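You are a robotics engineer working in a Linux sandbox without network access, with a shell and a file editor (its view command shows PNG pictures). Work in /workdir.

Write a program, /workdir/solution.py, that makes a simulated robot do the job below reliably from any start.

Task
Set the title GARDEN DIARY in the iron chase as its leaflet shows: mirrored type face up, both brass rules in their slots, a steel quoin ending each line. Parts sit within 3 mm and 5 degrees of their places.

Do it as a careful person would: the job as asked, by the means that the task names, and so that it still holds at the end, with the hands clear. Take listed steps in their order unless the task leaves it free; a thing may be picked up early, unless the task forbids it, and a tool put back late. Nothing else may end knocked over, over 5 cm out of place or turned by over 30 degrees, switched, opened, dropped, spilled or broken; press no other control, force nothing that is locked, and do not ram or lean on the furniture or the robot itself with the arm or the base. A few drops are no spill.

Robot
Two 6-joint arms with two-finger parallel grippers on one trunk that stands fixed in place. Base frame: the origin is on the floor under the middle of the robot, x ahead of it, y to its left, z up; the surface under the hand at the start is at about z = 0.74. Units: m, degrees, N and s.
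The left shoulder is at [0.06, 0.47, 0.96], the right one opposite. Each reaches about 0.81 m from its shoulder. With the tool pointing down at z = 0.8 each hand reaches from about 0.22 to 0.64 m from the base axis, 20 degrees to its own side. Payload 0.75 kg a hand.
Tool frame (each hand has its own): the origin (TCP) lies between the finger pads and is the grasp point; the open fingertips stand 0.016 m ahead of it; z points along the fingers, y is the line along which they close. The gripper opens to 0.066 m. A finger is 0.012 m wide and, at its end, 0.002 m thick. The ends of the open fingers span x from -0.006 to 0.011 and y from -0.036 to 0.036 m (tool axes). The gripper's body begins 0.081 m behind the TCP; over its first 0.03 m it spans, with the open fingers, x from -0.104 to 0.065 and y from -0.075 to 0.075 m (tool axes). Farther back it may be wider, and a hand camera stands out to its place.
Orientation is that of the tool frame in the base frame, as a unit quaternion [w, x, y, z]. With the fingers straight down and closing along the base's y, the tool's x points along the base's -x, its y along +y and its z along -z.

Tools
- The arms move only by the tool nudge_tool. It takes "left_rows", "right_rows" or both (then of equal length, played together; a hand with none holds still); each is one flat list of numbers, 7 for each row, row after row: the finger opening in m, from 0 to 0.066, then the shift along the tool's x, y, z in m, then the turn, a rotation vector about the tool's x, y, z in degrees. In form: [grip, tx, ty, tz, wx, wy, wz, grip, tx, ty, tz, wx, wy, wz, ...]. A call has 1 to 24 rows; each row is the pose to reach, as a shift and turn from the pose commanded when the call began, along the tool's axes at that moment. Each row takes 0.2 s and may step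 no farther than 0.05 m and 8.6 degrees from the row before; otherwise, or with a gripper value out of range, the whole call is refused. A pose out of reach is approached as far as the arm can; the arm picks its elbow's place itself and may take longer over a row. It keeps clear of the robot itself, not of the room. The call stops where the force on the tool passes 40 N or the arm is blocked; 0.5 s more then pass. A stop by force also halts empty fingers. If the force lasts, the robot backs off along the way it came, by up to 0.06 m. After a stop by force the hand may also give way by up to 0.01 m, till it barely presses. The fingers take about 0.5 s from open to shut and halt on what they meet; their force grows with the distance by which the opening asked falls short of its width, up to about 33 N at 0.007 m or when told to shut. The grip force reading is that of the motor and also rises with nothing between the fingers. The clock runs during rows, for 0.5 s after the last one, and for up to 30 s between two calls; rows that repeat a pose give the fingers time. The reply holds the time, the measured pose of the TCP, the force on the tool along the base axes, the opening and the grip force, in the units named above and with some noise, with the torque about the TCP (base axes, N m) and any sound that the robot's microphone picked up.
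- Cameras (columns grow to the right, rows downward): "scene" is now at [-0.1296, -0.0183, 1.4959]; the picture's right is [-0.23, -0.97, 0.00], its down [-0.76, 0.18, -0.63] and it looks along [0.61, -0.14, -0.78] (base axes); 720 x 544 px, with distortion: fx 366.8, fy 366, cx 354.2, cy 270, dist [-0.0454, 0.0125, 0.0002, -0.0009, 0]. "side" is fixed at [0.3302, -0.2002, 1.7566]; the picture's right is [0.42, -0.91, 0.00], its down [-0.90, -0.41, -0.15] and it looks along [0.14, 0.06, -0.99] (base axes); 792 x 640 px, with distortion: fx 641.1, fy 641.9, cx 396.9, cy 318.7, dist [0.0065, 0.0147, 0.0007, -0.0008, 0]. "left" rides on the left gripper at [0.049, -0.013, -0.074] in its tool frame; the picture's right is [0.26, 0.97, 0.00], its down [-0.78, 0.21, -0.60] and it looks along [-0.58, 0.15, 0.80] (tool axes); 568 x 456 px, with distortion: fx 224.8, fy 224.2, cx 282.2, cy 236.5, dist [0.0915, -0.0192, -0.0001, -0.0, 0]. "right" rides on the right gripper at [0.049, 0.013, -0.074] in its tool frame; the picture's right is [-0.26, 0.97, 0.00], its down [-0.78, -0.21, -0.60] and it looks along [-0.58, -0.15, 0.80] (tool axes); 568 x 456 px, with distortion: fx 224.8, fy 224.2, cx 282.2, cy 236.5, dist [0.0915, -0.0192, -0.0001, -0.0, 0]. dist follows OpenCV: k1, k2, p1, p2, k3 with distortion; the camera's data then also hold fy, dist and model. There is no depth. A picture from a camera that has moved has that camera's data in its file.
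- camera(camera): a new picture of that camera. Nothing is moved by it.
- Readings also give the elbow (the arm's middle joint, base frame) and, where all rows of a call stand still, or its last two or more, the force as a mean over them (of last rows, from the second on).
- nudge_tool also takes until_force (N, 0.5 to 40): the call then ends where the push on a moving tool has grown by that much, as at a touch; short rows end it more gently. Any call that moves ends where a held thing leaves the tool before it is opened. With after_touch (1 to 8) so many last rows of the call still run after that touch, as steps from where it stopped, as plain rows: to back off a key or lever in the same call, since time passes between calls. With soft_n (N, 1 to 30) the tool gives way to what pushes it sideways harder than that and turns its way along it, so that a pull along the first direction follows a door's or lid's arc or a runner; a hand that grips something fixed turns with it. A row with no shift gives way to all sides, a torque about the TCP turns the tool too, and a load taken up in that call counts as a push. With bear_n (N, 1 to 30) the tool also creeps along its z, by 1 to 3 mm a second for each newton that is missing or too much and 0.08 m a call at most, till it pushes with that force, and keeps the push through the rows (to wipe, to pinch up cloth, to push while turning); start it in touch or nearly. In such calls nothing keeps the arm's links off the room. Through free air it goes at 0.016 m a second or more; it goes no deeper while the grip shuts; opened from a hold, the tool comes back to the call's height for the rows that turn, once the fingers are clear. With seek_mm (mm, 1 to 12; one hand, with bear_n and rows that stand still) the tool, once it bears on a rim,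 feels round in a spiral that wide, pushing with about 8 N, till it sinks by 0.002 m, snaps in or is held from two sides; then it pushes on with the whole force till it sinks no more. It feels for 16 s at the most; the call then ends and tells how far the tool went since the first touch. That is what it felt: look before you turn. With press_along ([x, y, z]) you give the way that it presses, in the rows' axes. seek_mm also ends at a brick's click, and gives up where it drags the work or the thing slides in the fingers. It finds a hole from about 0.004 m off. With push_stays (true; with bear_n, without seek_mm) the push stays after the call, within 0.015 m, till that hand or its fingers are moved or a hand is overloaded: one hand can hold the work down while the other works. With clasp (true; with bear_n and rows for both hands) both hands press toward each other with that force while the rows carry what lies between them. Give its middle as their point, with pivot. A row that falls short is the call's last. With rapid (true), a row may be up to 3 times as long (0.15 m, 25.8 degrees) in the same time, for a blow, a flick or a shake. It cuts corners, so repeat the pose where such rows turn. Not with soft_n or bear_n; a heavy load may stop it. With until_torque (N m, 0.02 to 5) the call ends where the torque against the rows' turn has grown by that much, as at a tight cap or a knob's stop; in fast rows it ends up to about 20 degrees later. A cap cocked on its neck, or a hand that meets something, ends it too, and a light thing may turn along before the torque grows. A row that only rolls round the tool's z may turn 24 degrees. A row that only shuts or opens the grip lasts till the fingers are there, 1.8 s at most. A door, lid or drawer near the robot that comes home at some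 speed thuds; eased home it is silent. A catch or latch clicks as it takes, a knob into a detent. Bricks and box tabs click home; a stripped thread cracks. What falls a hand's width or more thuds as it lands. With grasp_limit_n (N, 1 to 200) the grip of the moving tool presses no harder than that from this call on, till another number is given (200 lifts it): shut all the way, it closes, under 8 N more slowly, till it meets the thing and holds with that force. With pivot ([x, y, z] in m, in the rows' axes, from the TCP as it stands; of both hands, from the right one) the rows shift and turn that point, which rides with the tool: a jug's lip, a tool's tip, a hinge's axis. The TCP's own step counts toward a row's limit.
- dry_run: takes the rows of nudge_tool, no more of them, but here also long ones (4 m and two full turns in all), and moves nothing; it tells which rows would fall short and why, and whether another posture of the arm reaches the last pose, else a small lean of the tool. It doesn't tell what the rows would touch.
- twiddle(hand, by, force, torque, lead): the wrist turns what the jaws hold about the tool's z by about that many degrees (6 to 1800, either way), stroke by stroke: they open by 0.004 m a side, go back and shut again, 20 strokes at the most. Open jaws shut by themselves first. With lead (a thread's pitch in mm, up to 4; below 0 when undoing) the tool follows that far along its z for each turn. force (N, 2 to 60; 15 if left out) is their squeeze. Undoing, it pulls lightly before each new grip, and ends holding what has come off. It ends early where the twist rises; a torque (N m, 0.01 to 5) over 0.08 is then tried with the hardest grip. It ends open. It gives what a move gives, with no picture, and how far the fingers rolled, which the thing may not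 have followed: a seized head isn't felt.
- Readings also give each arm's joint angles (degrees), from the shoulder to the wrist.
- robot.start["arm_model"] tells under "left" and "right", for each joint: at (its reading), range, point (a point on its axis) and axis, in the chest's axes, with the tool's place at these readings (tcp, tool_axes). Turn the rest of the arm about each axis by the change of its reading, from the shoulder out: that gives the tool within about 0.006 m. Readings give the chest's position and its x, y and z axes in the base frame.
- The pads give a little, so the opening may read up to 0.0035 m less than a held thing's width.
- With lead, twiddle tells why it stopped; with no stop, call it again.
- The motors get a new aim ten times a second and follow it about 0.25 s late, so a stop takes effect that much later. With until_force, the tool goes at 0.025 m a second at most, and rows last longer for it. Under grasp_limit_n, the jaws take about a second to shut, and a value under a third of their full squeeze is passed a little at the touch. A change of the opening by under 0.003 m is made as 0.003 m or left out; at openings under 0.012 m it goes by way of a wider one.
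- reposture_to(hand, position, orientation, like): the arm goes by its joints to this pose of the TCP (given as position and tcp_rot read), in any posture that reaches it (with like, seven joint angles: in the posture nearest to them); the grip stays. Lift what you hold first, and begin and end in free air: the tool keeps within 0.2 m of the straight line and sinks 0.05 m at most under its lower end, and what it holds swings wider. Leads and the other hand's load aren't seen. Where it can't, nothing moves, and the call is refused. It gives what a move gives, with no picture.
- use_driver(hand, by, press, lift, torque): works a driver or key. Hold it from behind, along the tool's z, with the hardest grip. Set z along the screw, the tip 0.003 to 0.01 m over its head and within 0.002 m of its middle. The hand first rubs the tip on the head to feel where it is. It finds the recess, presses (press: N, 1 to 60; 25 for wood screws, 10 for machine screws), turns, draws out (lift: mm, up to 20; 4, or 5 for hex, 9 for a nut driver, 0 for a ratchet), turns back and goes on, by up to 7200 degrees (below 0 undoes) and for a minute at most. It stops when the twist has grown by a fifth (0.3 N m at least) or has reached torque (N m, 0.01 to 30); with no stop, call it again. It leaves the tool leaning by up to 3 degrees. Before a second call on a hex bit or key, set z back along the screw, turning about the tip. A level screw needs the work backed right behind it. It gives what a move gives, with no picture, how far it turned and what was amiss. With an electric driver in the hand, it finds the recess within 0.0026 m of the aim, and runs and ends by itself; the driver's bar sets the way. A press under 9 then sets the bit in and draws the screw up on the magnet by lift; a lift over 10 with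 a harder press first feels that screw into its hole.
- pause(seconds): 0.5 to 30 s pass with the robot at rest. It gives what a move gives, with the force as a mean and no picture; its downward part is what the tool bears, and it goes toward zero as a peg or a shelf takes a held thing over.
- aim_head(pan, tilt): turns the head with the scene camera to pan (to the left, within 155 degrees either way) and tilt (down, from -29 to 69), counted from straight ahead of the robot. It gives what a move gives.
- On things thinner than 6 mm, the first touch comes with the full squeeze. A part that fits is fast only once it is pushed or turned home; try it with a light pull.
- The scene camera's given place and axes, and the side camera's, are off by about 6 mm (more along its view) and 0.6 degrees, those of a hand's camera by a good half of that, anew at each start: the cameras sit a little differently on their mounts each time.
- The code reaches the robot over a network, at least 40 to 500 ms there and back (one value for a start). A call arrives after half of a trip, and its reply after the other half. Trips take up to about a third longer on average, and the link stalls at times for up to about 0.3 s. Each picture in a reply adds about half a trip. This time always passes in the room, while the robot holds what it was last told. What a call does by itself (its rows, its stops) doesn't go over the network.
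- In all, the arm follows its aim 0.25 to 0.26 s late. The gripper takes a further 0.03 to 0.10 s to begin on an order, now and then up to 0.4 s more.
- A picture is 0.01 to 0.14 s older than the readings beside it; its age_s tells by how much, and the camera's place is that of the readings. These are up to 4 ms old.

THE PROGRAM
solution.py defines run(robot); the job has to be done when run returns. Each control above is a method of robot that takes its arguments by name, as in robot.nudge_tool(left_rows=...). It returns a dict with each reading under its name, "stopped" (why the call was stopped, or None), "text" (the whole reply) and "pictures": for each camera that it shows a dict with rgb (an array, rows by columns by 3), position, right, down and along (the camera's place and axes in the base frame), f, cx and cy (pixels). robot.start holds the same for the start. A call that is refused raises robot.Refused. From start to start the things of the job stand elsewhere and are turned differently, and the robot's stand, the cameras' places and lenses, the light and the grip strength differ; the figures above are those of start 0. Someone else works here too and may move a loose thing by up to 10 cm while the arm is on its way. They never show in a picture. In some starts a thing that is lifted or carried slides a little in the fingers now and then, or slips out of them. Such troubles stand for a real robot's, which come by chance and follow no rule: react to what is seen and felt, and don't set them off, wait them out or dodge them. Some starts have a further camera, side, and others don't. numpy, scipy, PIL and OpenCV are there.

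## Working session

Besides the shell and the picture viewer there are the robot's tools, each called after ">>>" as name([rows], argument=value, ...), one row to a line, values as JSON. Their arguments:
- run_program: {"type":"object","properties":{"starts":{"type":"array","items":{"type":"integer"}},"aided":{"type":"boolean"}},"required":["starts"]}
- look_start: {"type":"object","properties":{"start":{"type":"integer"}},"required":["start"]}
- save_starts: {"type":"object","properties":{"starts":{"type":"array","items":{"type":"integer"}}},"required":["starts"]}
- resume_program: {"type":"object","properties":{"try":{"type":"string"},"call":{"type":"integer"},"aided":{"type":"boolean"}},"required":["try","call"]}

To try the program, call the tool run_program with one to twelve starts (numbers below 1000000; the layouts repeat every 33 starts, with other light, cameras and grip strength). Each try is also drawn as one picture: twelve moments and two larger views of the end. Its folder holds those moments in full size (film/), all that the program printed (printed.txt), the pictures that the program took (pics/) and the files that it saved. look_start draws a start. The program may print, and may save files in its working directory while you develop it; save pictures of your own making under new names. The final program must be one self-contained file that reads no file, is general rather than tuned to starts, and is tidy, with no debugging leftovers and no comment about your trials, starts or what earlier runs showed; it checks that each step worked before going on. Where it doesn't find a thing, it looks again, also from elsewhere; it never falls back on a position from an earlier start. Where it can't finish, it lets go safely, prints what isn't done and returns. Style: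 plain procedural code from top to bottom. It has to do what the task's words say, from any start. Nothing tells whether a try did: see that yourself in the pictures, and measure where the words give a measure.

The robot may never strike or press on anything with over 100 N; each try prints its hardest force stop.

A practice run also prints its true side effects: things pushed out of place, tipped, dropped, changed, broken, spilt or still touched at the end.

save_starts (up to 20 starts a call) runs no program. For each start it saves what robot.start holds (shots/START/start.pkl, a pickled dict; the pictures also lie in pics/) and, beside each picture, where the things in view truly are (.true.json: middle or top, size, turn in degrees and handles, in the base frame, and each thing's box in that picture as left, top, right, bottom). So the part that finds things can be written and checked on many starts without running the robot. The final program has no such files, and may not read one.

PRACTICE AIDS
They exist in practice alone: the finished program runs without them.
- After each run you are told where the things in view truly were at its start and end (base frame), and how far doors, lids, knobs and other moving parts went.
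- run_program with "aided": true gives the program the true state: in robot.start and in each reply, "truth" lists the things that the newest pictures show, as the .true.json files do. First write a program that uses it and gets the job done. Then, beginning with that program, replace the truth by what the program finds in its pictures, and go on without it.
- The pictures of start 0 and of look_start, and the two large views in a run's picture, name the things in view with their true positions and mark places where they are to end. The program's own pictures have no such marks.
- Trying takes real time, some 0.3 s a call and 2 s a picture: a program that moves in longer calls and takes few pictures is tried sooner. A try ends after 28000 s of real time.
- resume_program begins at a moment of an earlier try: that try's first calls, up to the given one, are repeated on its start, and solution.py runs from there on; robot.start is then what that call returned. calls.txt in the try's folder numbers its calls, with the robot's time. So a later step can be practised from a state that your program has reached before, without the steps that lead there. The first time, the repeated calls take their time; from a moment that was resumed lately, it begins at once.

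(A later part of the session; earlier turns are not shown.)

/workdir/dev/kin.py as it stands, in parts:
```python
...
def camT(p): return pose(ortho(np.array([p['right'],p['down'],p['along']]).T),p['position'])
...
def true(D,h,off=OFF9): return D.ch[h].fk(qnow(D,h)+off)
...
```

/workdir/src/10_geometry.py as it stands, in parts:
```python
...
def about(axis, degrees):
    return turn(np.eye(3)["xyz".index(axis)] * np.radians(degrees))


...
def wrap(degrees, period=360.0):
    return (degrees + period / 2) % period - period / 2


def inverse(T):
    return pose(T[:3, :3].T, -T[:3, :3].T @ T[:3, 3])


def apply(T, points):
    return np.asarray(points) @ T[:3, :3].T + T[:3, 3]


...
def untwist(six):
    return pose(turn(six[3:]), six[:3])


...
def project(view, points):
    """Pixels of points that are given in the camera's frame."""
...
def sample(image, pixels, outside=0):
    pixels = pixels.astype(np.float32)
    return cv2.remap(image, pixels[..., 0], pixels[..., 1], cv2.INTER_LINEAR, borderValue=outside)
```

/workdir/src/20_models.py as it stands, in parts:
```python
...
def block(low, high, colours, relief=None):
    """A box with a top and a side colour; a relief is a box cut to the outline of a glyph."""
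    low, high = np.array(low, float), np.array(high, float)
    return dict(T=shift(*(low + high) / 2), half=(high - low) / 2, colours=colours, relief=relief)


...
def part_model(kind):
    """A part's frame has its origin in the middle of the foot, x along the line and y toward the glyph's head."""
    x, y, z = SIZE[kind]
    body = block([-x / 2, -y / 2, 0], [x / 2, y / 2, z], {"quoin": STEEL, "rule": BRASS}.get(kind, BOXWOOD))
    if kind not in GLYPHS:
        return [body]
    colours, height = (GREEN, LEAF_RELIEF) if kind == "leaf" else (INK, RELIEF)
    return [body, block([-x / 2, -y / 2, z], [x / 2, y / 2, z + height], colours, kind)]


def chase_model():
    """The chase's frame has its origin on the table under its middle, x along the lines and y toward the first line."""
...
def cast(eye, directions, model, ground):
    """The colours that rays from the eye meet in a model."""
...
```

View /workdir/tmp/a.png

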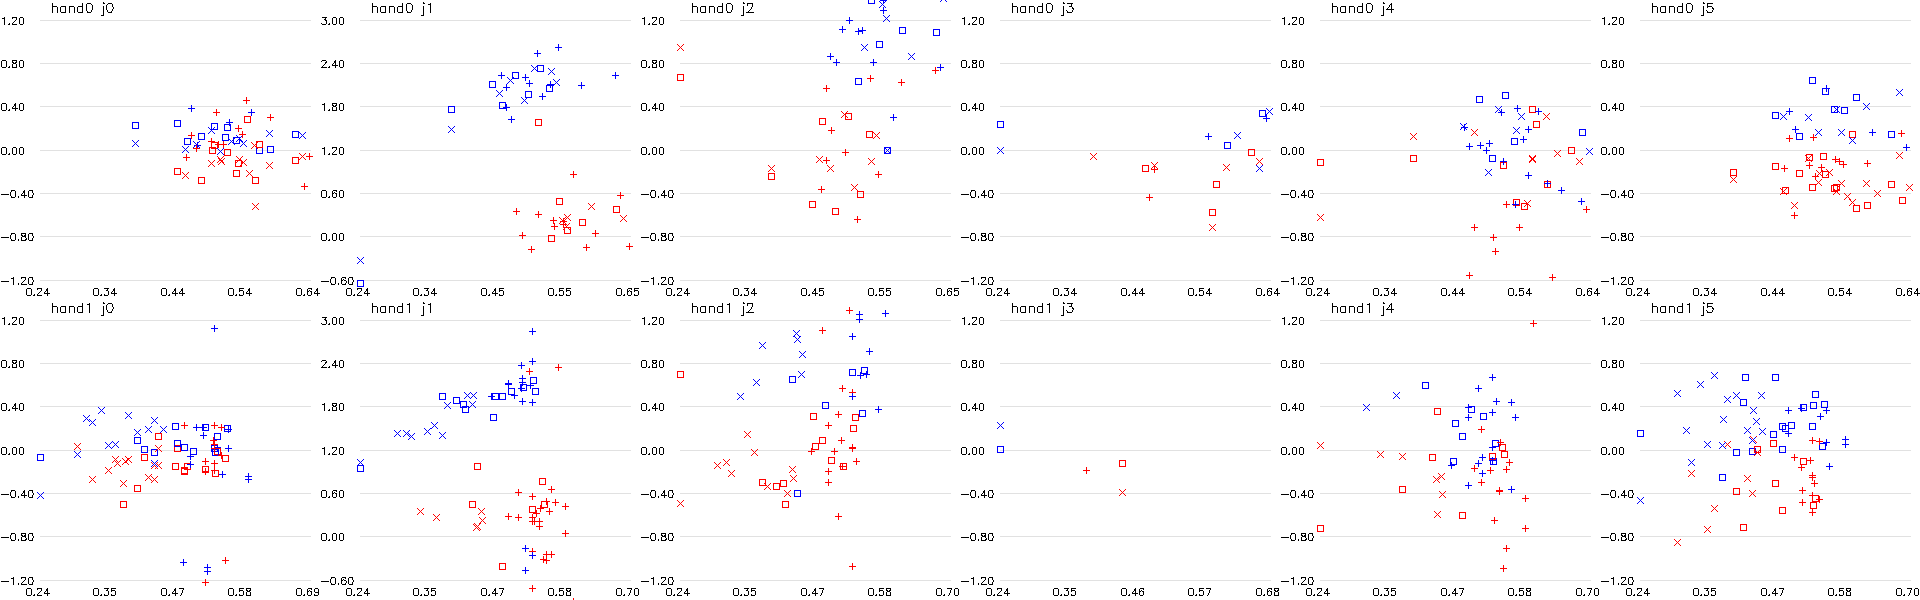

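```bash
cd /workdir && export OPENBLAS_NUM_THREADS=1 && python - <<'E'
import pickle,numpy as np,textwrap
poly,SIZE,obs=pickle.load(open('tmp/gl3.pkl','rb'))
out=''
for k,ls in poly.items():
    s=' / '.join(' '.join('%d'%round(x) for x in l.ravel()) for l in ls)
    w=textwrap.wrap(s,104,break_on_hyphens=False)
    out+=f'    "{k}": '+('\n'+' '*(8+len(k))).join('"'+x+(' "' if i<len(w)-1 else '"') for i,x in enumerate(w))+',\n'
open('tmp/glyphs.txt','w').write(out);print(out)
st=pickle.load(open('shots/0/start.pkl','rb'));print({k:v for k,v in st['pictures']['right'].items() if k!='rgb'});print(st['arm_model']['right']);print(pickle.load(open('tmp/ch2.pkl','rb')))
E
```

```text
    "G": "-84 121 -59 131 -25 139 24 137 65 121 94 89 110 42 113 -19 100 -75 77 -107 51 -127 13 -137 -40 -135 -91 "
         "-121 -92 -35 -111 -26 -110 -11 -15 -11 -15 -26 -41 -33 -40 -109 -19 -115 6 -114 28 -105 45 -83 59 -42 60 "
         "23 51 70 31 104 -5 115 -42 109 -66 93 -69 61 -85 58",
    "A": "-26 138 26 138 109 -113 126 -122 126 -137 54 -137 57 -122 84 -115 63 -48 -25 -48 -47 -115 -23 -122 -20 "
         "-137 -127 -137 -127 -123 -109 -115 / 17 87 57 -23 -18 -23",
    "R": "-15 137 87 137 89 121 69 111 69 -113 87 -122 88 -137 8 -137 11 -121 30 -115 29 -21 10 -25 -34 -137 -89 "
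         "-137 -86 -121 -69 -114 -29 -19 -52 8 -60 47 -58 88 -45 118 / 30 113 29 1 -5 5 -19 28 -20 86 -8 109",
    "D": "-17 137 101 137 103 122 78 110 78 -113 101 -121 103 -136 -23 -137 -58 -123 -84 -97 -101 -43 -103 32 -91 "
         "82 -75 106 -52 126 / 29 113 29 -113 -13 -113 -34 -99 -47 -69 -51 -18 -50 34 -44 65 -33 89 -11 108",
    "E": "-70 138 80 138 79 121 59 112 59 -113 79 -122 81 -138 -78 -137 -81 -60 -69 -61 -58 -112 15 -113 16 -10 "
         "-27 -10 -34 -39 -46 -41 -46 44 -34 44 -28 16 16 15 15 112 -50 111 -58 67 -70 67",
    "N": "-117 137 -37 136 -39 120 -68 112 -67 -34 43 136 121 137 118 120 92 111 91 -115 117 -123 117 -138 38 -137 "
         "42 -123 70 -115 69 75 -68 -135 -90 -139 -89 111 -117 121",
    "I": "-53 135 50 137 49 119 27 112 27 -116 49 -122 49 -137 -52 -137 -50 -122 -25 -114 -25 111 -50 120",
    "Y": "-97 139 -32 138 -35 122 -55 112 -16 5 23 112 1 121 0 139 93 140 96 122 77 113 21 -27 21 -112 48 -121 52 "
         "-137 -55 -138 -52 -121 -25 -113 -24 -27 -77 111 -97 123",
    "leaf": "0 133 47 70 67 -1 47 -74 0 -135 -46 -72 -64 0 -45 71",

{'position': array([ 0.2965, -0.2219,  1.1119]), 'right': array([ 0.2543,  0.9671, -0.0093]), 'down': array([ 0.7821, -0.2   ,  0.5903]), 'along': array([ 0.569 , -0.1574, -0.8072]), 'f': 224.8, 'cx': 282.2, 'cy': 236.5, 'fy': 224.2, 'dist': array([ 0.0915, -0.0192, -0.0001, -0.    ,  0.    ]), 'model': 'radial', 'age_s': 0.024}
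{'at': [39.45, 2.42, 0.0, 91.59, -0.02, 86.75, 39.35], 'range': [[-175.0, 175.0], [-104.0, 70.0], [0.0, 0.0], [2.0, 178.0], [-175.0, 175.0], [-105.0, 126.0], [-175.0, 175.0]], 'point': [[0.06, -0.47, -0.048], [0.06, -0.47, 0.0], [0.06, -0.47, 0.0], [0.1157, -0.4241, 0.2972], [0.2698, -0.2974, 0.2832], [0.3468, -0.234, 0.2762], [0.3457, -0.2349, 0.1715]], 'axis': [[0.0, 0.0, 1.0], [-0.6354, 0.7722, 0.0], [0.0, 0.0, 0.0], [-0.6354, 0.7722, 0.0], [0.7703, 0.6339, -0.07], [-0.6355, 0.7721, -0.0003], [-0.0101, -0.0087, -0.9999]], 'slides': [False, False, False, False, False, False, False], 'tcp': [0.3449, -0.2357, 0.0765], 'tool_axes': [[-1.0, -0.0009, 0.0093], [-0.001, 1.0, -0.0087], [-0.0093, -0.0087, -0.9999]]}
({'U': 0.096, 'V': np.float64(0.07990057917752569), 'u': np.float64(0.08206549890028794), 'v': np.float64(0.06681877256682019), 'a': np.float64(0.011042872010139497), 'b': np.float64(0.043809844535154234), 'c': np.float64(0.05809276644931228), 'e': np.float64(0.07570051911131322), 'H': 0.016, 's': np.float64(0.015664866421330935), 'f': np.float64(0.005977199504979724)}, {2: array([[-0.97853242,  0.19652648, -0.06206166,  0.00530806],
       [ 0.12432967,  0.80308333,  0.58275149, -0.12836479],
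       [ 0.16436678,  0.56252512, -0.81027714,  0.21086601],
       [ 0.        ,  0.        ,  0.        ,  1.        ]]), 3: array([[-0.97984614,  0.19107082, -0.05825369, -0.00267581],
       [ 0.12125662,  0.80069207,  0.58667626, -0.10561753],
       [ 0.15873998,  0.56778882, -0.80772364,  0.15965959],
       [ 0.        ,  0.        ,  0.        ,  1.        ]]), 4: array([[-0.9811196 ,  0.17798433, -0.07566971,  0.01162072],
       [ 0.10248076,  0.81024884,  0.57705677, -0.03336688],
       [ 0.16401836,  0.55840702, -0.81319098,  0.12984955],
       [ 0.        ,  0.        ,  0.        ,  1.        ]]), 5: array([[-0.9787572 ,  0.19394388, -0.06648394, -0.01211991],
       [ 0.12034519,  0.80600307,  0.57954818, -0.09706219],
       [ 0.16598608,  0.55923593, -0.81222152,  0.09865092],
       [ 0.        ,  0.        ,  0.        ,  1.        ]]), 6: array([[-0.9812258 ,  0.17911932, -0.07149966,  0.01660271],
       [ 0.10526647,  0.80803693,  0.57965101, -0.04847872],
       [ 0.16160106,  0.561242  , -0.81172194,  0.1801104 ],
       [ 0.        ,  0.        ,  0.        ,  1.        ]]), 7: array([[-0.56178738,  0.82495037, -0.06206304,  0.00230534],
       [ 0.62820429,  0.47421014,  0.61683394, -0.1381127 ],
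       [ 0.53828832,  0.30754125, -0.78464263,  0.20277639],
       [ 0.        ,  0.        ,  0.        ,  1.        ]]), 8: array([[-0.55825997,  0.82813213, -0.05042797, -0.00731961],
       [ 0.63191083,  0.46379545,  0.62095289, -0.11134521],
       [ 0.5376193 ,  0.31478716, -0.78222409,  0.15580443],
       [ 0.        ,  0.        ,  0.        ,  1.        ]]), 9: array([[-0.56527382,  0.8236076 , -0.04621719,  0.00223283],
       [ 0.62972944,  0.46704069,  0.62073653, -0.05142007],
       [ 0.53282863,  0.32178179, -0.78265582,  0.13881896],
       [ 0.        ,  0.        ,  0.        ,  1.        ]]), 10: array([[-0.55258192,  0.83114797, -0.06201832, -0.01461923],
       [ 0.63226891,  0.46651339,  0.61854772, -0.1027562 ],
       [ 0.54303706,  0.30258603, -0.78329589,  0.09387056],
       [ 0.        ,  0.        ,  0.        ,  1.        ]]), 11: array([[-0.56260228,  0.82373318, -0.07030174,  0.0135403 ],
       [ 0.61905208,  0.47611138,  0.62457384, -0.05717401],
       [ 0.54795365,  0.30786622, -0.77779508,  0.17519618],
       [ 0.        ,  0.        ,  0.        ,  1.        ]]), 12: array([[ 0.18188377,  0.98282343, -0.03124734, -0.00646237],
       [ 0.74280794, -0.11650481,  0.65928977, -0.13710315],
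       [ 0.64432497, -0.14312488, -0.75123938,  0.18490797],
       [ 0.        ,  0.        ,  0.        ,  1.        ]]), 13: array([[ 0.18253609,  0.98314196, -0.01060475, -0.01588948],
       [ 0.76088246, -0.13442257,  0.63481371, -0.11366751],
       [ 0.62268648, -0.12394538, -0.77259245,  0.15223842],
       [ 0.        ,  0.        ,  0.        ,  1.        ]]), 14: array([[ 0.17664476,  0.98415535, -0.01532572, -0.00301554],
       [ 0.75258957, -0.1250135 ,  0.64651416, -0.05354696],
       [ 0.63435445, -0.12573732, -0.76274803,  0.13046285],
       [ 0.        ,  0.        ,  0.        ,  1.        ]]), 15: array([[ 0.18538906,  0.98207227, -0.03413144, -0.0193852 ],
       [ 0.75091125, -0.11917686,  0.64956075, -0.09835686],
       [ 0.63384792, -0.14605113, -0.7595432 ,  0.08006511],
       [ 0.        ,  0.        ,  0.        ,  1.        ]]), 16: array([[ 0.18116337,  0.98341614, -0.00851615,  0.00277968],
       [ 0.75119567, -0.13278481,  0.64658585, -0.06953151],
       [ 0.63473214, -0.12353496, -0.76279369,  0.18213615],
       [ 0.        ,  0.        ,  0.        ,  1.        ]]), 17: array([[ 0.82457862,  0.56471524,  0.03415836, -0.02100675],
       [ 0.41489394, -0.64465333,  0.64209431, -0.13508981],
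       [ 0.38462074, -0.51528514, -0.76586429,  0.19265023],
       [ 0.        ,  0.        ,  0.        ,  1.        ]]), 18: array([[ 0.82391626,  0.56583703,  0.03147138, -0.02098029],
       [ 0.42532661, -0.65410812,  0.62549169, -0.11144631],
       [ 0.37451205, -0.50196716, -0.77959586,  0.15595249],
       [ 0.        ,  0.        ,  0.        ,  1.        ]]), 19: array([[ 0.82550778,  0.56337769,  0.03380065, -0.01092757],
       [ 0.41640453, -0.64838849,  0.63733793, -0.05327251],
       [ 0.38097792, -0.51205267, -0.76984277,  0.13093376],
       [ 0.        ,  0.        ,  0.        ,  1.        ]]), 20: array([[ 0.82483633,  0.5646447 ,  0.0286598 , -0.02836634],
       [ 0.41536033, -0.63959245,  0.64683637, -0.09705789],
       [ 0.38356332, -0.52163   , -0.7620901 ,  0.08106554],
       [ 0.        ,  0.        ,  0.        ,  1.        ]]), 21: array([[ 0.82896751,  0.55827253,  0.03383266, -0.01068523],
       [ 0.41597815, -0.65585311,  0.62993561, -0.06713939],
       [ 0.373865  , -0.50812251, -0.7759101 ,  0.18229394],
       [ 0.        ,  0.        ,  0.        ,  1.        ]]), 22: array([[ 0.19015058,  0.98149634, -0.02253199, -0.00890877],
       [ 0.7493425 , -0.13026966,  0.64924235, -0.13604046],
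       [ 0.63429375, -0.14033799, -0.76024778,  0.18990882],
       [ 0.        ,  0.        ,  0.        ,  1.        ]]), 23: array([[ 0.18813813,  0.98209032, -0.01013111, -0.01330103],
       [ 0.76189504, -0.13943058,  0.63251487, -0.11231527],
       [ 0.61977415, -0.126719  , -0.77448195,  0.1513324 ],
       [ 0.        ,  0.        ,  0.        ,  1.        ]]), 24: array([[ 1.81726624e-01,  9.83242529e-01, -1.44763192e-02,
         1.68163474e-04],
       [ 7.54244420e-01, -1.29926419e-01,  6.43610504e-01,
        -5.25815663e-02],
       [ 6.30944363e-01, -1.27879847e-01, -7.65216280e-01,
         1.30884087e-01],
       [ 0.00000000e+00,  0.00000000e+00,  0.00000000e+00,
         1.00000000e+00]]), 25: array([[ 0.19181439,  0.98090763, -0.03205406, -0.02035826],
       [ 0.75100213, -0.12567403,  0.64822977, -0.09768566],
       [ 0.63182516, -0.14841247, -0.76076981,  0.07839799],
       [ 0.        ,  0.        ,  0.        ,  1.        ]]), 26: array([[ 0.18619927,  0.98248048, -0.00787021,  0.00433755],
       [ 0.75243016, -0.13744005,  0.64417319, -0.06897698],
       [ 0.6318059 , -0.12586636, -0.76483918,  0.18287831],
       [ 0.        ,  0.        ,  0.        ,  1.        ]]), 27: array([[-0.97976229,  0.1903955 , -0.06176896,  0.00233995],
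       [ 0.11990326,  0.80535524,  0.58053952, -0.12787749],
       [ 0.16027806,  0.56138444, -0.81188574,  0.21176798],
       [ 0.        ,  0.        ,  0.        ,  1.        ]]), 28: array([[-0.97985222,  0.18997437, -0.06163895, -0.00595062],
       [ 0.11926682,  0.80411623,  0.5823852 , -0.10393914],
       [ 0.16020314,  0.56329995, -0.81057271,  0.1601542 ],
       [ 0.        ,  0.        ,  0.        ,  1.        ]]), 29: array([[-0.98097616,  0.17822966, -0.0769413 ,  0.00931778],
       [ 0.10266861,  0.81269694,  0.57357025, -0.03042967],
       [ 0.16475719,  0.55475929, -0.81553492,  0.12851473],
       [ 0.        ,  0.        ,  0.        ,  1.        ]]), 30: array([[-0.97873802,  0.19484259, -0.06409559, -0.01059159],
       [ 0.12307149,  0.80783443,  0.57641734, -0.09567902],
       [ 0.16408927,  0.55627323, -0.81463784,  0.09954751],
       [ 0.        ,  0.        ,  0.        ,  1.        ]]), 31: array([[-0.98125469,  0.17812645, -0.07355408,  0.01964632],
       [ 0.10406427,  0.81099754,  0.57572009, -0.04657435],
       [ 0.16220316,  0.55727368, -0.81433174,  0.18017751],
       [ 0.        ,  0.        ,  0.        ,  1.        ]]), 32: array([[-0.8288017 , -0.55819323, -0.0388338 , -0.00331055],
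       [-0.48601123,  0.6837588 ,  0.54430414, -0.12147949],
       [-0.27727393,  0.46999386, -0.83798863,  0.21834949],
       [ 0.        ,  0.        ,  0.        ,  1.        ]]), 33: array([[-0.82685988, -0.5613731 , -0.0341025 , -0.00699371],
       [-0.48262716,  0.67712801,  0.5554896 , -0.10038661],
       [-0.28874516,  0.47577085, -0.83082388,  0.16475954],
       [ 0.        ,  0.        ,  0.        ,  1.        ]]), 34: array([[-0.82195169, -0.56831993, -0.03752155,  0.00335682],
       [-0.49684314,  0.68324852,  0.53508724, -0.02732186],
       [-0.2784642 ,  0.45845819, -0.84396314,  0.1324063 ],
       [ 0.        ,  0.        ,  0.        ,  1.        ]]), 36: array([[-0.82706683, -0.56002667, -0.04827618, -0.00927429],
       [-0.50528619,  0.70309264,  0.50034649, -0.05532997],
       [-0.24626475,  0.43821327, -0.86447834,  0.10319636],
       [ 0.        ,  0.        ,  0.        ,  1.        ]]), 37: array([[-0.61114987, -0.79139593, -0.01372316, -0.00535442],
       [-0.68843374,  0.52292268,  0.50260408, -0.08997134],
       [-0.39058267,  0.3166139 , -0.86440778,  0.12872068],
       [ 0.        ,  0.        ,  0.        ,  1.        ]]), 38: array([[-0.60818645, -0.79359071, -0.01797288, -0.00553576],
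       [-0.68279622,  0.51146076,  0.52172522, -0.08791588],
       [-0.40484387,  0.32957803, -0.85292424,  0.11239619],
       [ 0.        ,  0.        ,  0.        ,  1.        ]]), 39: array([[-0.61254569, -0.79035087, -0.01154485, -0.00713999],
       [-0.64120385,  0.48830537,  0.59195902, -0.05946105],
       [-0.46221791,  0.37000455, -0.80588537,  0.09074848],
       [ 0.        ,  0.        ,  0.        ,  1.        ]]), 40: array([[-0.6111254 , -0.791402  , -0.01444339, -0.00590346],
       [-0.66445787,  0.50301143,  0.55269814, -0.05992017],
       [-0.43014123,  0.3473649 , -0.83325635,  0.0926283 ],
       [ 0.        ,  0.        ,  0.        ,  1.        ]]), 41: array([[-0.60808127, -0.79386311, -0.00430506,  0.01660612],
       [-0.67012006,  0.51037425,  0.53894084, -0.01025131],
       [-0.42564806,  0.33060473, -0.84233262,  0.17763413],
       [ 0.        ,  0.        ,  0.        ,  1.        ]]), 42: array([[ 0.11860726, -0.99224175,  0.03726431, -0.02088013],
       [-0.82768445, -0.07806587,  0.5557375 , -0.0857818 ],
       [-0.54851688, -0.09675759, -0.83052225,  0.2125883 ],
       [ 0.        ,  0.        ,  0.        ,  1.        ]]), 43: array([[ 0.13085019, -0.99123013,  0.01846795, -0.01823984],
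       [-0.82116807, -0.09792571,  0.56222198, -0.06623413],
       [-0.55548288, -0.08873215, -0.82678013,  0.15902032],
       [ 0.        ,  0.        ,  0.        ,  1.        ]]), 44: array([[ 0.12895957, -0.99147386,  0.01868176, -0.00828384],
       [-0.82051427, -0.09610561,  0.56348917, -0.00754105],
       [-0.55688936, -0.08799598, -0.82591219,  0.13907235],
       [ 0.        ,  0.        ,  0.        ,  1.        ]]), 45: array([[ 0.13550361, -0.99060802,  0.01828998, -0.03109182],
       [-0.82381394, -0.10239413,  0.55753569, -0.05952584],
       [-0.55042653, -0.09061564, -0.82995147,  0.09841239],
       [ 0.        ,  0.        ,  0.        ,  1.        ]]), 46: array([[ 0.12699803, -0.99110008,  0.03990163, -0.00711137],
       [-0.82815663, -0.08380682,  0.55419583, -0.00773923],
       [-0.5459195 , -0.10342658, -0.8314294 ,  0.17694027],
       [ 0.        ,  0.        ,  0.        ,  1.        ]]), 47: array([[-0.61205892, -0.79076771, -0.00838544,  0.0078202 ],
       [-0.66605124,  0.5097532 ,  0.54454332, -0.08931315],
       [-0.42633277,  0.33887773, -0.8386908 ,  0.20991586],
       [ 0.        ,  0.        ,  0.        ,  1.        ]]), 48: array([[-0.61072836, -0.79167854, -0.01599861,  0.00479232],
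       [-0.66202944,  0.49941932,  0.55883572, -0.07080259],
       [-0.43442823,  0.35188837, -0.82912405,  0.15668603],
       [ 0.        ,  0.        ,  0.        ,  1.        ]]), 49: array([[-0.60910477, -0.79300837, -0.01136224,  0.01110975],
       [-0.67294439,  0.50919696,  0.53652988,  0.00275881],
       [-0.41968707,  0.33444906, -0.84380483,  0.12536966],
       [ 0.        ,  0.        ,  0.        ,  1.        ]]), 50: array([[-0.60737568, -0.79427118, -0.01510214, -0.00862573],
       [-0.66715582,  0.49966632,  0.55248229, -0.06150136],
       [-0.43127473,  0.34563979, -0.83338781,  0.09634998],
       [ 0.        ,  0.        ,  0.        ,  1.        ]]), 51: array([[-0.60763223, -0.79420417, -0.00477538,  0.01740471],
       [-0.67132188,  0.5103856 ,  0.5374323 , -0.01041291],
       [-0.42439368,  0.32976701, -0.84329338,  0.17680475],
       [ 0.        ,  0.        ,  0.        ,  1.        ]]), 52: array([[-0.79372139,  0.60564942, -0.05652558,  0.01993307],
       [ 0.45808406,  0.6562878 ,  0.59953758, -0.12852982],
       [ 0.40020664,  0.44997233, -0.79834801,  0.17875695],
       [ 0.        ,  0.        ,  0.        ,  1.        ]]), 53: array([[-0.79259013,  0.60836601, -0.04113012,  0.01069773],
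       [ 0.46661052,  0.64856522,  0.60136327, -0.10127816],
       [ 0.39252454,  0.45744284, -0.79791637,  0.1290399 ],
       [ 0.        ,  0.        ,  0.        ,  1.        ]]), 54: array([[-0.79736854,  0.60238122, -0.03660976,  0.01791659],
       [ 0.46167351,  0.64793435,  0.60583714, -0.04171478],
       [ 0.38866564,  0.46617372, -0.79474592,  0.11146645],
       [ 0.        ,  0.        ,  0.        ,  1.        ]]), 55: array([[-0.79225632,  0.60913242, -0.03588353,  0.00437379],
       [ 0.46965   ,  0.64627304,  0.60146491, -0.09459716],
       [ 0.38956233,  0.45966167, -0.79809294,  0.06623439],
       [ 0.        ,  0.        ,  0.        ,  1.        ]]), 56: array([[-0.79653736,  0.6012628 , -0.06333471,  0.03135959],
       [ 0.44913515,  0.65860012,  0.60375782, -0.04809522],
       [ 0.40472937,  0.45246981, -0.79464785,  0.1498951 ],
       [ 0.        ,  0.        ,  0.        ,  1.        ]])})
```

```bash
cd /workdir && export OPENBLAS_NUM_THREADS=1 && cat > src/00_head.py <<'E'
"""Sets the title GARDEN DIARY in the iron chase: mirrored type, two brass rules and two steel quoins.

The head camera finds the chase and the trays. Each arm calibrates itself on the type that its own camera sees.
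The right hand draws the chase into its reach and sets every part; what it cannot reach, a hand first brings to a
clear spot on the table. Lengths are in metres and angles in degrees, except joint angles and twists (radians).
"""
import functools

import cv2
import numpy as np
from scipy.ndimage import gaussian_filter1d, maximum_filter
from scipy.optimize import least_squares
from scipy.spatial.transform import Rotation

# The title as the leaflet shows it. Mirrored type runs from the right end of a line to the left.
LINES = (("G", "A", "R", "D", "E", "N", "quoin"), ("leaf", "D", "I", "A", "R", "Y", "leaf", "quoin"))

# The parts' bodies (along the line, across it, height) and the outlines of their reliefs in tenths of a millimetre.
WIDTHS = {"G": 0.0244, "A": 0.0275, "R": 0.0199, "D": 0.0229, "E": 0.0183, "N": 0.0261, "I": 0.0129, "Y": 0.0215,
          "leaf": 0.0170, "quoin": 0.0220}
SIZE = {**{kind: (width, 0.032, 0.0206) for kind, width in WIDTHS.items()}, "rule": (0.150, 0.008, 0.0206)}
RELIEF = 0.0024
GLYPHS = {
E
cat tmp/glyphs.txt >> src/00_head.py && cat >> src/00_head.py <<'E'
}

# The chase: distances from its middle, and heights over the table.
OUTER, INNER = (0.0960, 0.0799), (0.0820, 0.0668)
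CHANNEL, SLOT, SLOT_END = (0.01105, 0.0438), (0.0581, 0.0668), 0.0757
BED, STRIP, FRAME = 0.006, 0.0157, 0.016
TABLE = 0.74
TRAY, TRAY_FLOOR = (0.280, 0.210), 0.004

# Rough colours, as (top, side) for the solids.
TABLE_COLOUR, TRAY_COLOUR = (195, 150, 90), (105, 68, 45)
BOXWOOD, INK, GREEN = ((200, 160, 95), (125, 92, 46)), ((70, 66, 62), (40, 35, 30)), ((70, 120, 55), (35, 60, 28))
STEEL, BRASS = ((190, 186, 180), (70, 58, 48)), ((190, 135, 30), (110, 68, 10))
IRON, FURNITURE = ((75, 72, 68), (26, 25, 23)), ((130, 82, 52), (50, 28, 14))
BED_COLOURS = ((185, 178, 160), (40, 40, 40))
E
python - <<'E'
s=open('/workdir/src/20_models.py').read()
s=s.replace('''    colours, height = (GREEN, LEAF_RELIEF) if kind == "leaf" else (INK, RELIEF)
    return [body, block([-x / 2, -y / 2, z], [x / 2, y / 2, z + height], colours, kind)]''','''    return [body, block([-x / 2, -y / 2, z], [x / 2, y / 2, z + RELIEF], GREEN if kind == "leaf" else INK, kind)]''')
open('/workdir/src/20_models.py','w').write(s)
E
cat > src/30_find.py <<'E'
# ---------------------------------------------------------------- finding things in a picture

def brightness(colours):
    return np.log(colours[..., 0] + 25)


def greyness(colours):
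    """High on iron, steel and ink, middling on wood and low on brass."""
    return (colours[..., 2] + 8) / (colours[..., 0] + 8)


def grid(xs, ys, z):
    return np.stack([*np.meshgrid(xs, ys), np.full((len(ys), len(xs)), z)], -1)


def overhead(view, xs, ys, z):
    """A level plane as seen from straight above, indexed by [y, x], and where the picture shows it."""
    points = apply(inverse(view["T"]), grid(xs, ys, z))
    pixels = project(view, points)
    shown = (sample(view["open"], pixels) > 0) & (np.hypot(points[..., 0], points[..., 1]) < 1.7 * points[..., 2])
    return sample(view["image"], pixels), shown


@functools.cache
def templates(kind, step):
    """A thing from above at many turns: its feature, the turns, the patterns and the weights of their pixels."""
    if kind == "chase":
        model, feature, rim, turns = chase_model(), greyness, 0.012, np.arange(0, 180, 3.0)
    elif kind == "tray":
        model = [block([-TRAY[0] / 2, -TRAY[1] / 2, 0], [TRAY[0] / 2, TRAY[1] / 2, TRAY_FLOOR], [TRAY_COLOUR] * 2)]
        feature, rim, turns = brightness, 0.024, np.arange(0, 180, 3.0)
    elif kind in GLYPHS:
        model, feature, rim, turns = part_model(kind), brightness, 0.0, np.arange(0, 360, 10.0)
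    else:
        model, feature, rim = part_model(kind), greyness, 0.006
        turns = np.arange(0, 180, 2.0 if kind == "rule" else 7.5)
    half = np.max([np.abs(box["T"][:2, 3]) + box["half"][:2] for box in model], 0) + rim
    radius = int((0.021 if kind in GLYPHS else np.linalg.norm(half)) / step) + 1
    fine = np.arange(-3 * radius, 3 * radius + 1) * step / 3
    points = grid(fine, fine, 0.0)
    colours = cast(np.array([0, 0, 10.0]), points.reshape(-1, 3) - [0, 0, 10.0], model, TABLE_COLOUR)
    weight = (np.abs(points[..., :2]) < half).all(-1).astype(np.float32)
    pattern = feature(colours.reshape(points.shape)).astype(np.float32)
    both = cv2.GaussianBlur(np.dstack([pattern * weight, weight]), (0, 0), 1.6)
    cells = grid(fine[::3], fine[::3], 0.0)
    turned = np.array([sample(both, (cells @ about("z", yaw))[..., :2] * 3 / step + 3 * radius) for yaw in turns])
    weights = (turned[..., 1] > 0.75).reshape(len(turns), -1).astype(np.float32)
    patterns = (turned[..., 0] / np.maximum(turned[..., 1], 0.1)).reshape(len(turns), -1)
    patterns = (patterns - (patterns * weights).sum(1, keepdims=True) / weights.sum(1, keepdims=True)) * weights
    return feature, turns, patterns / np.linalg.norm(patterns, axis=1, keepdims=True), weights


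def scan(view, kinds, xs, ys, z, least):
    """Template search on a level plane. Returns the local best matches as (score, kind, x, y, yaw), best first."""
    step = round(xs[1] - xs[0], 5)
    colours, shown = overhead(view, xs, ys, z)
    matches = []
    if not shown.any():
        return matches
    for kind in kinds:
        feature, turns, patterns, weights = templates(kind, step)
        image = feature(colours)
        image = np.where(shown, image - np.median(image[shown]), 0).astype(np.float32)
        size = int(round(patterns.shape[1] ** 0.5))
        spread = cv2.blur(image ** 2, (size // 2, size // 2)) - cv2.blur(image, (size // 2, size // 2)) ** 2
        if kind == "rule":
            worth = image < -0.08
        elif kind == "quoin":
            worth = image > 0.12
        else:
            worth = spread > 0.17 ** 2 if kind in GLYPHS else shown
        rows, columns = np.nonzero(worth & shown)
        windows = np.lib.stride_tricks.sliding_window_view(np.pad(image, size // 2), (size, size))
        best, which = np.zeros(image.shape), np.zeros(image.shape, int)
        for first in range(0, len(rows), 1000):
            at = rows[first:first + 1000], columns[first:first + 1000]
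            patches = windows[at].reshape(len(at[0]), -1)
            area = weights.sum(1)
            variance = patches ** 2 @ weights.T - (patches @ weights.T) ** 2 / area
            score = patches @ patterns.T / np.sqrt(np.maximum(variance, 0) + area * 0.03 ** 2)
            best[at], which[at] = score.max(1), score.argmax(1)
        peaks = np.argwhere((best > least) & (best == maximum_filter(best, max(5, size // 3))))
        matches += [(best[i, j], kind, xs[j], ys[i], turns[which[i, j]]) for i, j in peaks]
    return sorted(matches, reverse=True)
E
cat > dev/load.py <<'E'
import glob,pickle,os,sys,time
def load(G,upto='99'):
    for f in sorted(glob.glob('/workdir/src/*.py')):
        if os.path.basename(f)[:2]<=upto: exec(compile(open(f).read(),f,'exec'),G)
    G['np'].set_printoptions(precision=2,suppress=True,linewidth=200)
E
cat > tmp/sc1.py <<'E'
import sys; sys.path.insert(0,'/workdir/dev')
from load import *; load(globals(),'30'); import json
from kin import camT
ims=[]
for s in range(0,33):
    st=pickle.load(open(f'shots/{s}/start.pkl','rb'));p=st['pictures']['scene']
    v=dict(p,image=p['rgb'].astype(np.float32),open=(cv2.erode(cv2.GaussianBlur(p['rgb'],(0,0),1).max(2),np.ones((1,1)))>0).astype(np.uint8),T=camT(p))
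    t0=time.time()
    c=scan(v,['chase'],np.arange(.25,.8,.005),np.arange(-.5,.3,.005),.755,.3)[:2];t1=time.time()
    tr=scan(v,['tray'],np.arange(.15,.9,.008),np.arange(-.8,.45,.008),.748,.3)[:3]
    t=[t for t in json.load(open(f'shots/{s}/pics/000_scene.true.json')) if t['name']=='iron chase'][0]
    print(s,np.array([x[0] for x in c]),(np.array(c[0][2:4])-t['centre'][:2])*1000,round(wrap(c[0][4]-t['yaw'],180),1),[np.array([x[0],*x[2:]]).round(2).tolist() for x in tr],round(t1-t0,1),round(time.time()-t1,1))
E
python tmp/sc1.py
```

```text
Traceback (most recent call last):
  File "/workdir/tmp/sc1.py", line 11, in <module>
    t=[t for t in json.load(open(f'shots/{s}/pics/000_scene.true.json')) if t['name']=='iron chase'][0]
                                                                            ~^^^^^^^^
TypeError: string indices must be integers, not 'str'
```

```bash
cd /workdir && export OPENBLAS_NUM_THREADS=1 && sed -i "s/true.json')) if/true.json'))['things'] if/" tmp/sc1.py && python tmp/sc1.py
```

```text
0 [0.82] [ 18. -14.] 0.0 [[0.56, 0.41, -0.43, 75.0], [0.47, 0.55, -0.18, 177.0], [0.47, 0.76, 0.14, 132.0]] 0.3 0.2
1 [0.69 0.39] [-9.  2.] -1.0 [[0.53, 0.79, -0.72, 60.0], [0.52, 0.76, 0.29, 129.0], [0.41, 0.74, -0.29, 45.0]] 0.2 0.1
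2 [0.69 0.35] [-3.  4.] 0.0 [[0.5, 0.74, 0.3, 33.0], [0.49, 0.81, -0.67, 87.0], [0.39, 0.74, -0.25, 48.0]] 0.2 0.1
3 [0.56 0.35] [-7.  9.] 1.0 [[0.53, 0.77, -0.68, 63.0], [0.52, 0.77, 0.35, 6.0], [0.51, 0.8, -0.31, 90.0]] 0.2 0.1
4 [0.82 0.38] [-8.  2.] 1.0 [[0.53, 0.77, -0.42, 138.0], [0.52, 0.42, -0.42, 81.0], [0.52, 0.77, 0.3, 126.0]] 0.2 0.1
5 [0.61 0.36] [-11.   3.] 1.0 [[0.54, 0.76, -0.34, 144.0], [0.52, 0.37, -0.42, 90.0], [0.5, 0.41, 0.1, 96.0]] 0.2 0.1
6 [0.63 0.35] [7. 7.] 1.0 [[0.53, 0.52, -0.38, 90.0], [0.48, 0.43, 0.17, 99.0], [0.47, 0.76, 0.25, 138.0]] 0.2 0.1
7 [0.74 0.36] [1. 3.] 0.0 [[0.52, 0.42, -0.37, 78.0], [0.51, 0.77, 0.32, 129.0], [0.48, 0.79, -0.22, 57.0]] 0.2 0.1
8 [0.85 0.36] [6. 3.] -1.0 [[0.56, 0.41, -0.46, 114.0], [0.51, 0.42, 0.12, 90.0], [0.46, 0.79, 0.18, 126.0]] 0.2 0.2
9 [0.78 0.35] [3. 2.] -1.0 [[0.54, 0.46, 0.16, 90.0], [0.54, 0.42, -0.43, 78.0], [0.51, 0.77, -0.28, 51.0]] 0.2 0.1
10 [0.69 0.38] [-9.  6.] 1.0 [[0.51, 0.43, -0.36, 84.0], [0.49, 0.76, 0.26, 144.0], [0.48, 0.81, -0.32, 60.0]] 0.2 0.1
11 [0.8  0.36] [-6. -7.] -2.0 [[0.53, 0.45, -0.38, 105.0], [0.52, 0.75, 0.32, 36.0], [0.47, 0.81, -0.38, 69.0]] 0.2 0.1
12 [0.75 0.37] [1. 2.] -1.0 [[0.5, 0.49, 0.16, 90.0], [0.48, 0.77, -0.28, 39.0], [0.48, 0.82, -0.67, 87.0]] 0.2 0.1
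13 [0.66 0.37] [-8. -2.] -2.0 [[0.55, 0.41, -0.42, 114.0], [0.51, 0.73, -0.44, 141.0], [0.46, 0.63, 0.18, 93.0]] 0.2 0.1
14 [0.86 0.4 ] [12. -8.] 0.0 [[0.53, 0.49, -0.44, 81.0], [0.52, 0.49, 0.11, 90.0], [0.51, 0.79, -0.36, 147.0]] 0.2 0.1
15 [0.7  0.32] [ -9. -10.] -1.0 [[0.53, 0.45, -0.42, 90.0], [0.47, 0.73, 0.22, 129.0], [0.46, 0.8, -0.43, 93.0]] 0.2 0.1
16 [0.82 0.41] [-7. -6.] 0.0 [[0.54, 0.46, 0.14, 90.0], [0.52, 0.45, -0.42, 93.0], [0.48, 0.81, 0.19, 114.0]] 0.2 0.1
17 [0.74] [-1. -3.] -2.0 [[0.55, 0.41, -0.45, 114.0], [0.48, 0.76, 0.21, 0.0], [0.48, 0.8, -0.47, 87.0]] 0.2 0.2
18 [0.85 0.42] [-2.  1.] 0.0 [[0.5, 0.77, 0.28, 39.0], [0.5, 0.43, -0.35, 90.0], [0.47, 0.8, -0.23, 63.0]] 0.2 0.1
19 [0.69 0.35] [8. 3.] 0.0 [[0.55, 0.53, -0.4, 114.0], [0.51, 0.8, -0.67, 87.0], [0.47, 0.68, 0.26, 105.0]] 0.2 0.1
20 [0.84 0.37] [ 6. 13.] 0.0 [[0.53, 0.55, 0.16, 90.0], [0.51, 0.76, -0.29, 0.0], [0.49, 0.65, 0.15, 81.0]] 0.2 0.1
21 [0.71 0.4 ] [-1.  0.] 0.0 [[0.52, 0.76, -0.35, 141.0], [0.49, 0.77, 0.26, 144.0], [0.49, 0.42, 0.13, 84.0]] 0.2 0.1
22 [0.6  0.36] [-10.   8.] 1.0 [[0.54, 0.78, -0.36, 141.0], [0.49, 0.75, 0.23, 132.0], [0.43, 0.51, -0.41, 90.0]] 0.2 0.1
23 [0.81 0.33] [-3. -1.] 1.0 [[0.54, 0.49, -0.43, 105.0], [0.47, 0.45, 0.16, 90.0], [0.46, 0.8, 0.22, 93.0]] 0.2 0.1
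24 [0.69 0.36] [-4.  3.] 0.0 [[0.54, 0.45, -0.44, 90.0], [0.51, 0.76, 0.19, 0.0], [0.47, 0.8, -0.67, 87.0]] 0.2 0.1
25 [0.72 0.38] [-5.  4.] 0.0 [[0.52, 0.77, -0.67, 57.0], [0.52, 0.76, 0.35, 177.0], [0.51, 0.8, -0.3, 90.0]] 0.2 0.2
26 [0.65 0.33] [ 4. -1.] 1.0 [[0.54, 0.8, -0.36, 90.0], [0.51, 0.45, -0.42, 81.0], [0.47, 0.78, 0.19, 135.0]] 0.2 0.1
27 [0.83 0.37] [5. 2.] 0.0 [[0.56, 0.52, -0.4, 84.0], [0.5, 0.45, 0.12, 90.0], [0.45, 0.82, 0.28, 126.0]] 0.2 0.1
28 [0.64] [8. 4.] 0.0 [[0.56, 0.75, 0.21, 33.0], [0.53, 0.78, -0.38, 141.0], [0.51, 0.5, -0.43, 90.0]] 0.2 0.1
29 [0.85 0.4 ] [11. -8.] 1.0 [[0.57, 0.46, -0.42, 90.0], [0.54, 0.39, 0.14, 90.0], [0.51, 0.8, 0.2, 111.0]] 0.2 0.1
30 [0.77 0.35] [ 6. 12.] 0.0 [[0.55, 0.51, -0.39, 117.0], [0.53, 0.43, 0.17, 90.0], [0.5, 0.75, 0.26, 138.0]] 0.2 0.1
31 [0.71 0.43] [8. 3.] 0.0 [[0.57, 0.49, -0.46, 90.0], [0.5, 0.45, 0.11, 90.0], [0.47, 0.81, 0.18, 117.0]] 0.2 0.1
32 [0.79 0.36] [-13.  13.] 1.0 [[0.58, 0.79, 0.33, 93.0], [0.55, 0.8, 0.18, 90.0], [0.51, 0.8, -0.38, 90.0]] 0.2 0.1
```

```bash
cd /workdir && export OPENBLAS_NUM_THREADS=1 && cat > tmp/sc2.py <<'E'
import sys; sys.path.insert(0,'/workdir/dev')
from load import *; load(globals(),'30'); import json
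from kin import camT
ims=[]
for run in('008_start30','008_start8'):
    L=pickle.load(open(f'runs/{run}/log.pkl','rb'));p=L['log'][1]['pics'][0]
    v=dict(p,image=p['rgb'].astype(np.float32),open=np.ones(p['rgb'].shape[:2],np.uint8),T=camT(p))
    im,sh=overhead(v,np.arange(.1,.9,.002),np.arange(-.9,.6,.002),.745)
    im=im.transpose(1,0,2)[::-1,::-1]
    b=np.clip((brightness(im)-4)*160,0,255);g=np.clip(greyness(im)*220,0,255)
    ims.append(np.vstack([im,np.dstack([b]*3),np.dstack([g]*3)]))
cv2.imwrite('tmp/a.png',np.hstack(ims)[:,:,::-1].astype(np.uint8))
E
python tmp/sc2.py
```

```text
(no output)
```

View /workdir/tmp/a.png

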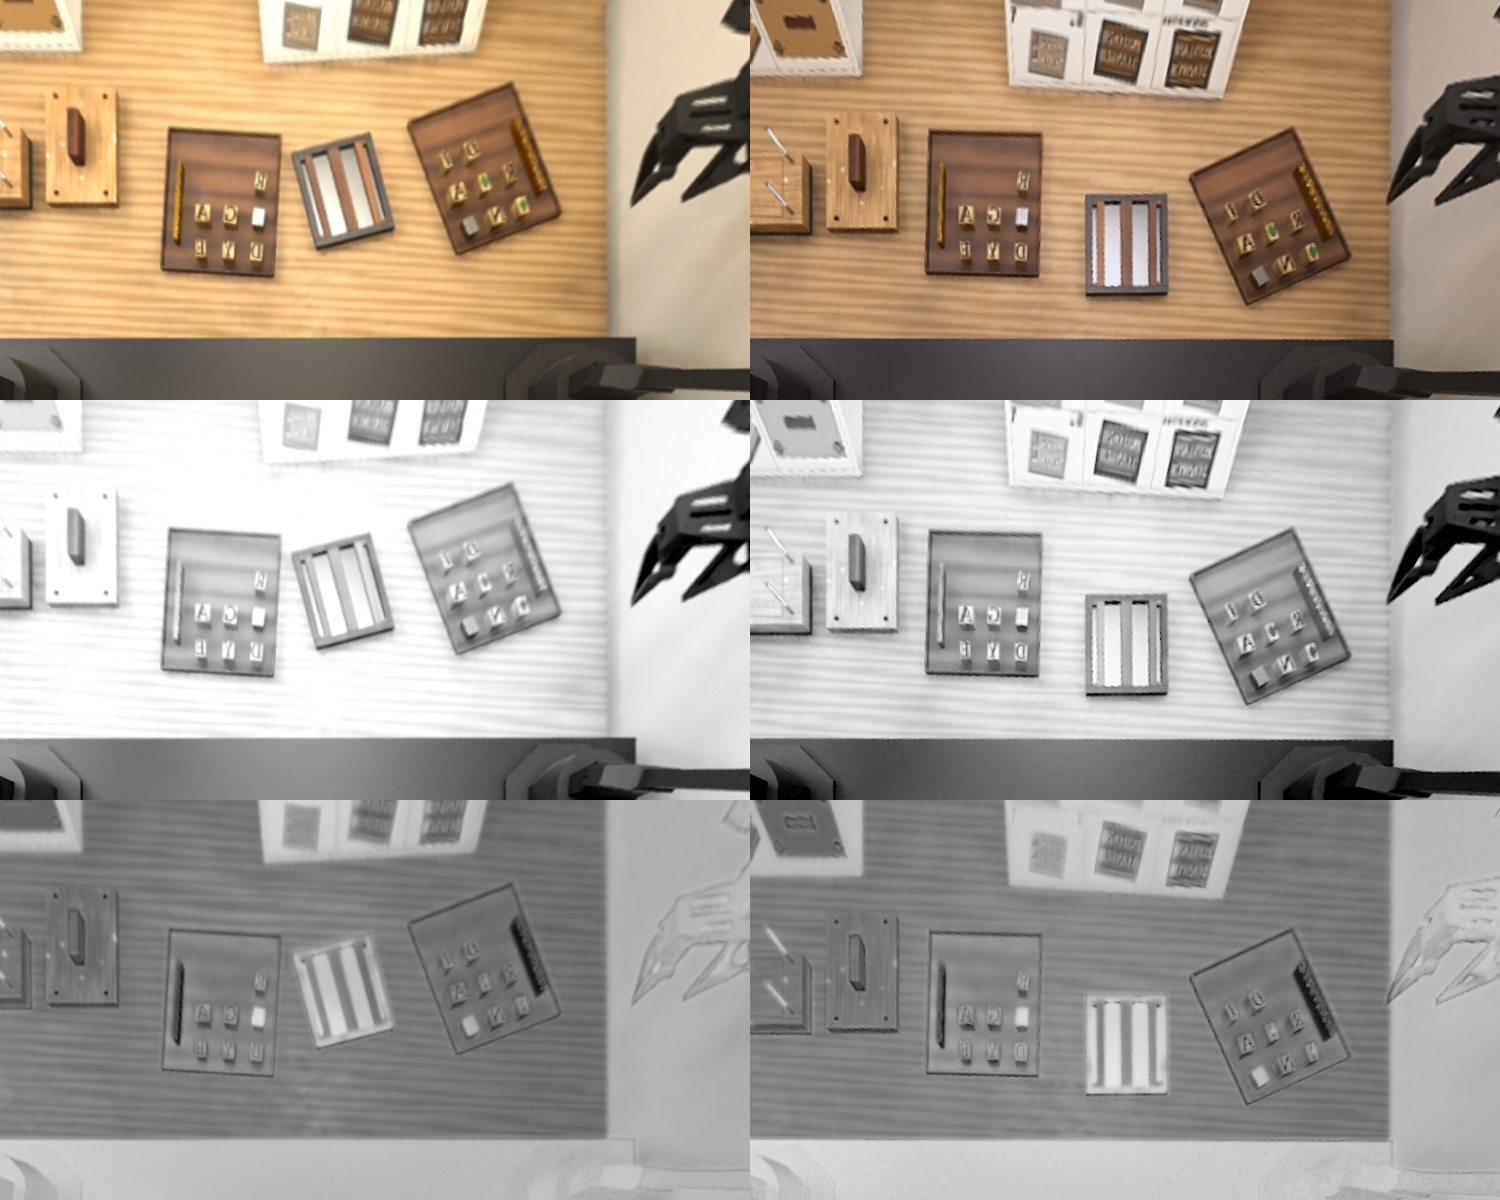

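```bash
cd /workdir && export OPENBLAS_NUM_THREADS=1 && python - <<'E'
import re
s=open('src/00_head.py').read()
s=s.replace("TRAY, TRAY_FLOOR = (0.280, 0.210), 0.004","TRAY, TRAY_FLOOR = (0.290, 0.228), 0.004")
s+='''
# A finger in the tool's frame, y counted outward from the opening: five points round the outline of its end
# (inner face, tip, back), and points that enclose the rest of it.
FINGER_END = np.array([[-10.0, 2.3, -10.0], [-1.05, -0.1, 15.6], [8.9, -0.1, 15.6], [8.9, 2.0, 15.6], [14.1, 12.8, -10.0]]) / 1000
FINGER_ROOT = np.array([[-24, 5, -48], [22, 6, -48], [22, 30, -48], [-10, 30, -48]]) / 1000
KNUCKLE = np.array([[x, y, z] for x in (-5, 29) for y in (5, 30) for z in (-42, -62)]) / 1000
'''
open('src/00_head.py','w').write(s)
s=open('src/30_find.py').read()
s=s.replace('''def grid(xs''','''def redness(colours):
    return (colours[..., 0] + 8) / (colours[..., 1] + 8)


def grid(xs''').replace("feature, rim, turns = brightness, 0.024","feature, rim, turns = redness, 0.024")
s+='''

def finger_points(points, side, opening):
    return (points + [0, opening / 2, 0]) * [1, side, 1]


def past_fingers(view, mount, opening, margin):
    """The pixels of a hand's camera that its fingers leave free."""
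    free = np.ones(view["rgb"].shape[:2], np.uint8)
    for side in (-1, 1):
        for piece in (np.vstack([FINGER_END, FINGER_ROOT]), KNUCKLE):
            corners = apply(inverse(mount), finger_points(piece, side, opening))
            lines = np.linspace(corners[:, None], corners[None], 6).reshape(-1, 3)
            cv2.fillConvexPoly(free, cv2.convexHull(project(view, lines).round().astype(np.int32)), 0)
    return cv2.erode(free, np.ones((2 * margin + 1,) * 2, np.uint8), borderValue=0)
'''
open('src/30_find.py','w').write(s)
E
python tmp/sc1.py | cut -c1-150 | awk 'NR%3==0'
cat > tmp/fi3.py <<'E'
import sys; sys.path.insert(0,'/workdir/dev')
from load import *; load(globals(),'30')
data=pickle.load(open('tmp/fing.pkl','rb'));g,E=pickle.load(open('tmp/fi2.pkl','rb'));ims=[]
for d,e in list(zip(data,E))[:2]:
  for h,p,gap,T in(d[0],d[3],d[5]):
    im=(255*(p['rgb'][:,:,::-1]/255.)**.6).astype(np.uint8)
    m=past_fingers(p,inverse(untwist(e)@T),gap,1);im[m==0,2]=200;ims.append(im)
cv2.imwrite('tmp/a.png',np.vstack([np.hstack(ims[:3]),np.hstack(ims[3:])]))
E
python tmp/fi3.py
```

```text
2 [0.69 0.35] [-3.  4.] 0.0 [[0.6, 0.33, -0.48, 90.0], [0.46, 0.33, 0.3, 90.0], [0.45, 0.33, -0.22, 87.0]] 0.2 0.2
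5 [0.61 0.36] [-11.   3.] 1.0 [[0.44, 0.43, -0.42, 6.0], [0.43, 0.74, -0.57, 174.0], [0.37, 0.32, -0.52, 93.0]] 0.2 0.2
8 [0.85 0.36] [6. 3.] -1.0 [[0.4, 0.5, -0.45, 114.0], [0.39, 0.36, -0.57, 0.0], [0.37, 0.77, -0.54, 90.0]] 0.2 0.2
11 [0.8  0.36] [-6. -7.] -2.0 [[0.43, 0.3, -0.49, 96.0], [0.4, 0.53, -0.38, 99.0], [0.39, 0.54, 0.15, 177.0]] 0.2 0.2
14 [0.86 0.4 ] [12. -8.] 0.0 [[0.47, 0.33, -0.55, 90.0], [0.45, 0.54, -0.46, 162.0], [0.45, 0.33, -0.15, 90.0]] 0.2 0.2
17 [0.74] [-1. -3.] -2.0 [[0.53, 0.62, -0.1, 90.0], [0.47, 0.46, -0.43, 18.0], [0.44, 0.32, -0.15, 87.0]] 0.2 0.2
20 [0.84 0.37] [ 6. 13.] 0.0 [[0.55, 0.33, -0.47, 90.0], [0.46, 0.65, 0.15, 84.0], [0.45, 0.65, -0.47, 87.0]] 0.2 0.2
23 [0.81 0.33] [-3. -1.] 1.0 [[0.48, 0.33, -0.54, 93.0], [0.41, 0.57, -0.38, 99.0], [0.34, 0.53, 0.14, 6.0]] 0.2 0.2
26 [0.65 0.33] [ 4. -1.] 1.0 [[0.47, 0.5, -0.42, 165.0], [0.43, 0.33, -0.53, 87.0], [0.37, 0.81, -0.57, 177.0]] 0.2 0.1
29 [0.85 0.4 ] [11. -8.] 1.0 [[0.47, 0.52, -0.41, 3.0], [0.46, 0.37, -0.58, 0.0], [0.42, 0.45, 0.13, 174.0]] 0.2 0.2
32 [0.79 0.36] [-13.  13.] 1.0 [[0.55, 0.31, -0.52, 93.0], [0.41, 0.31, -0.28, 90.0], [0.39, 0.59, -0.4, 168.0]] 0.2 0.2
```

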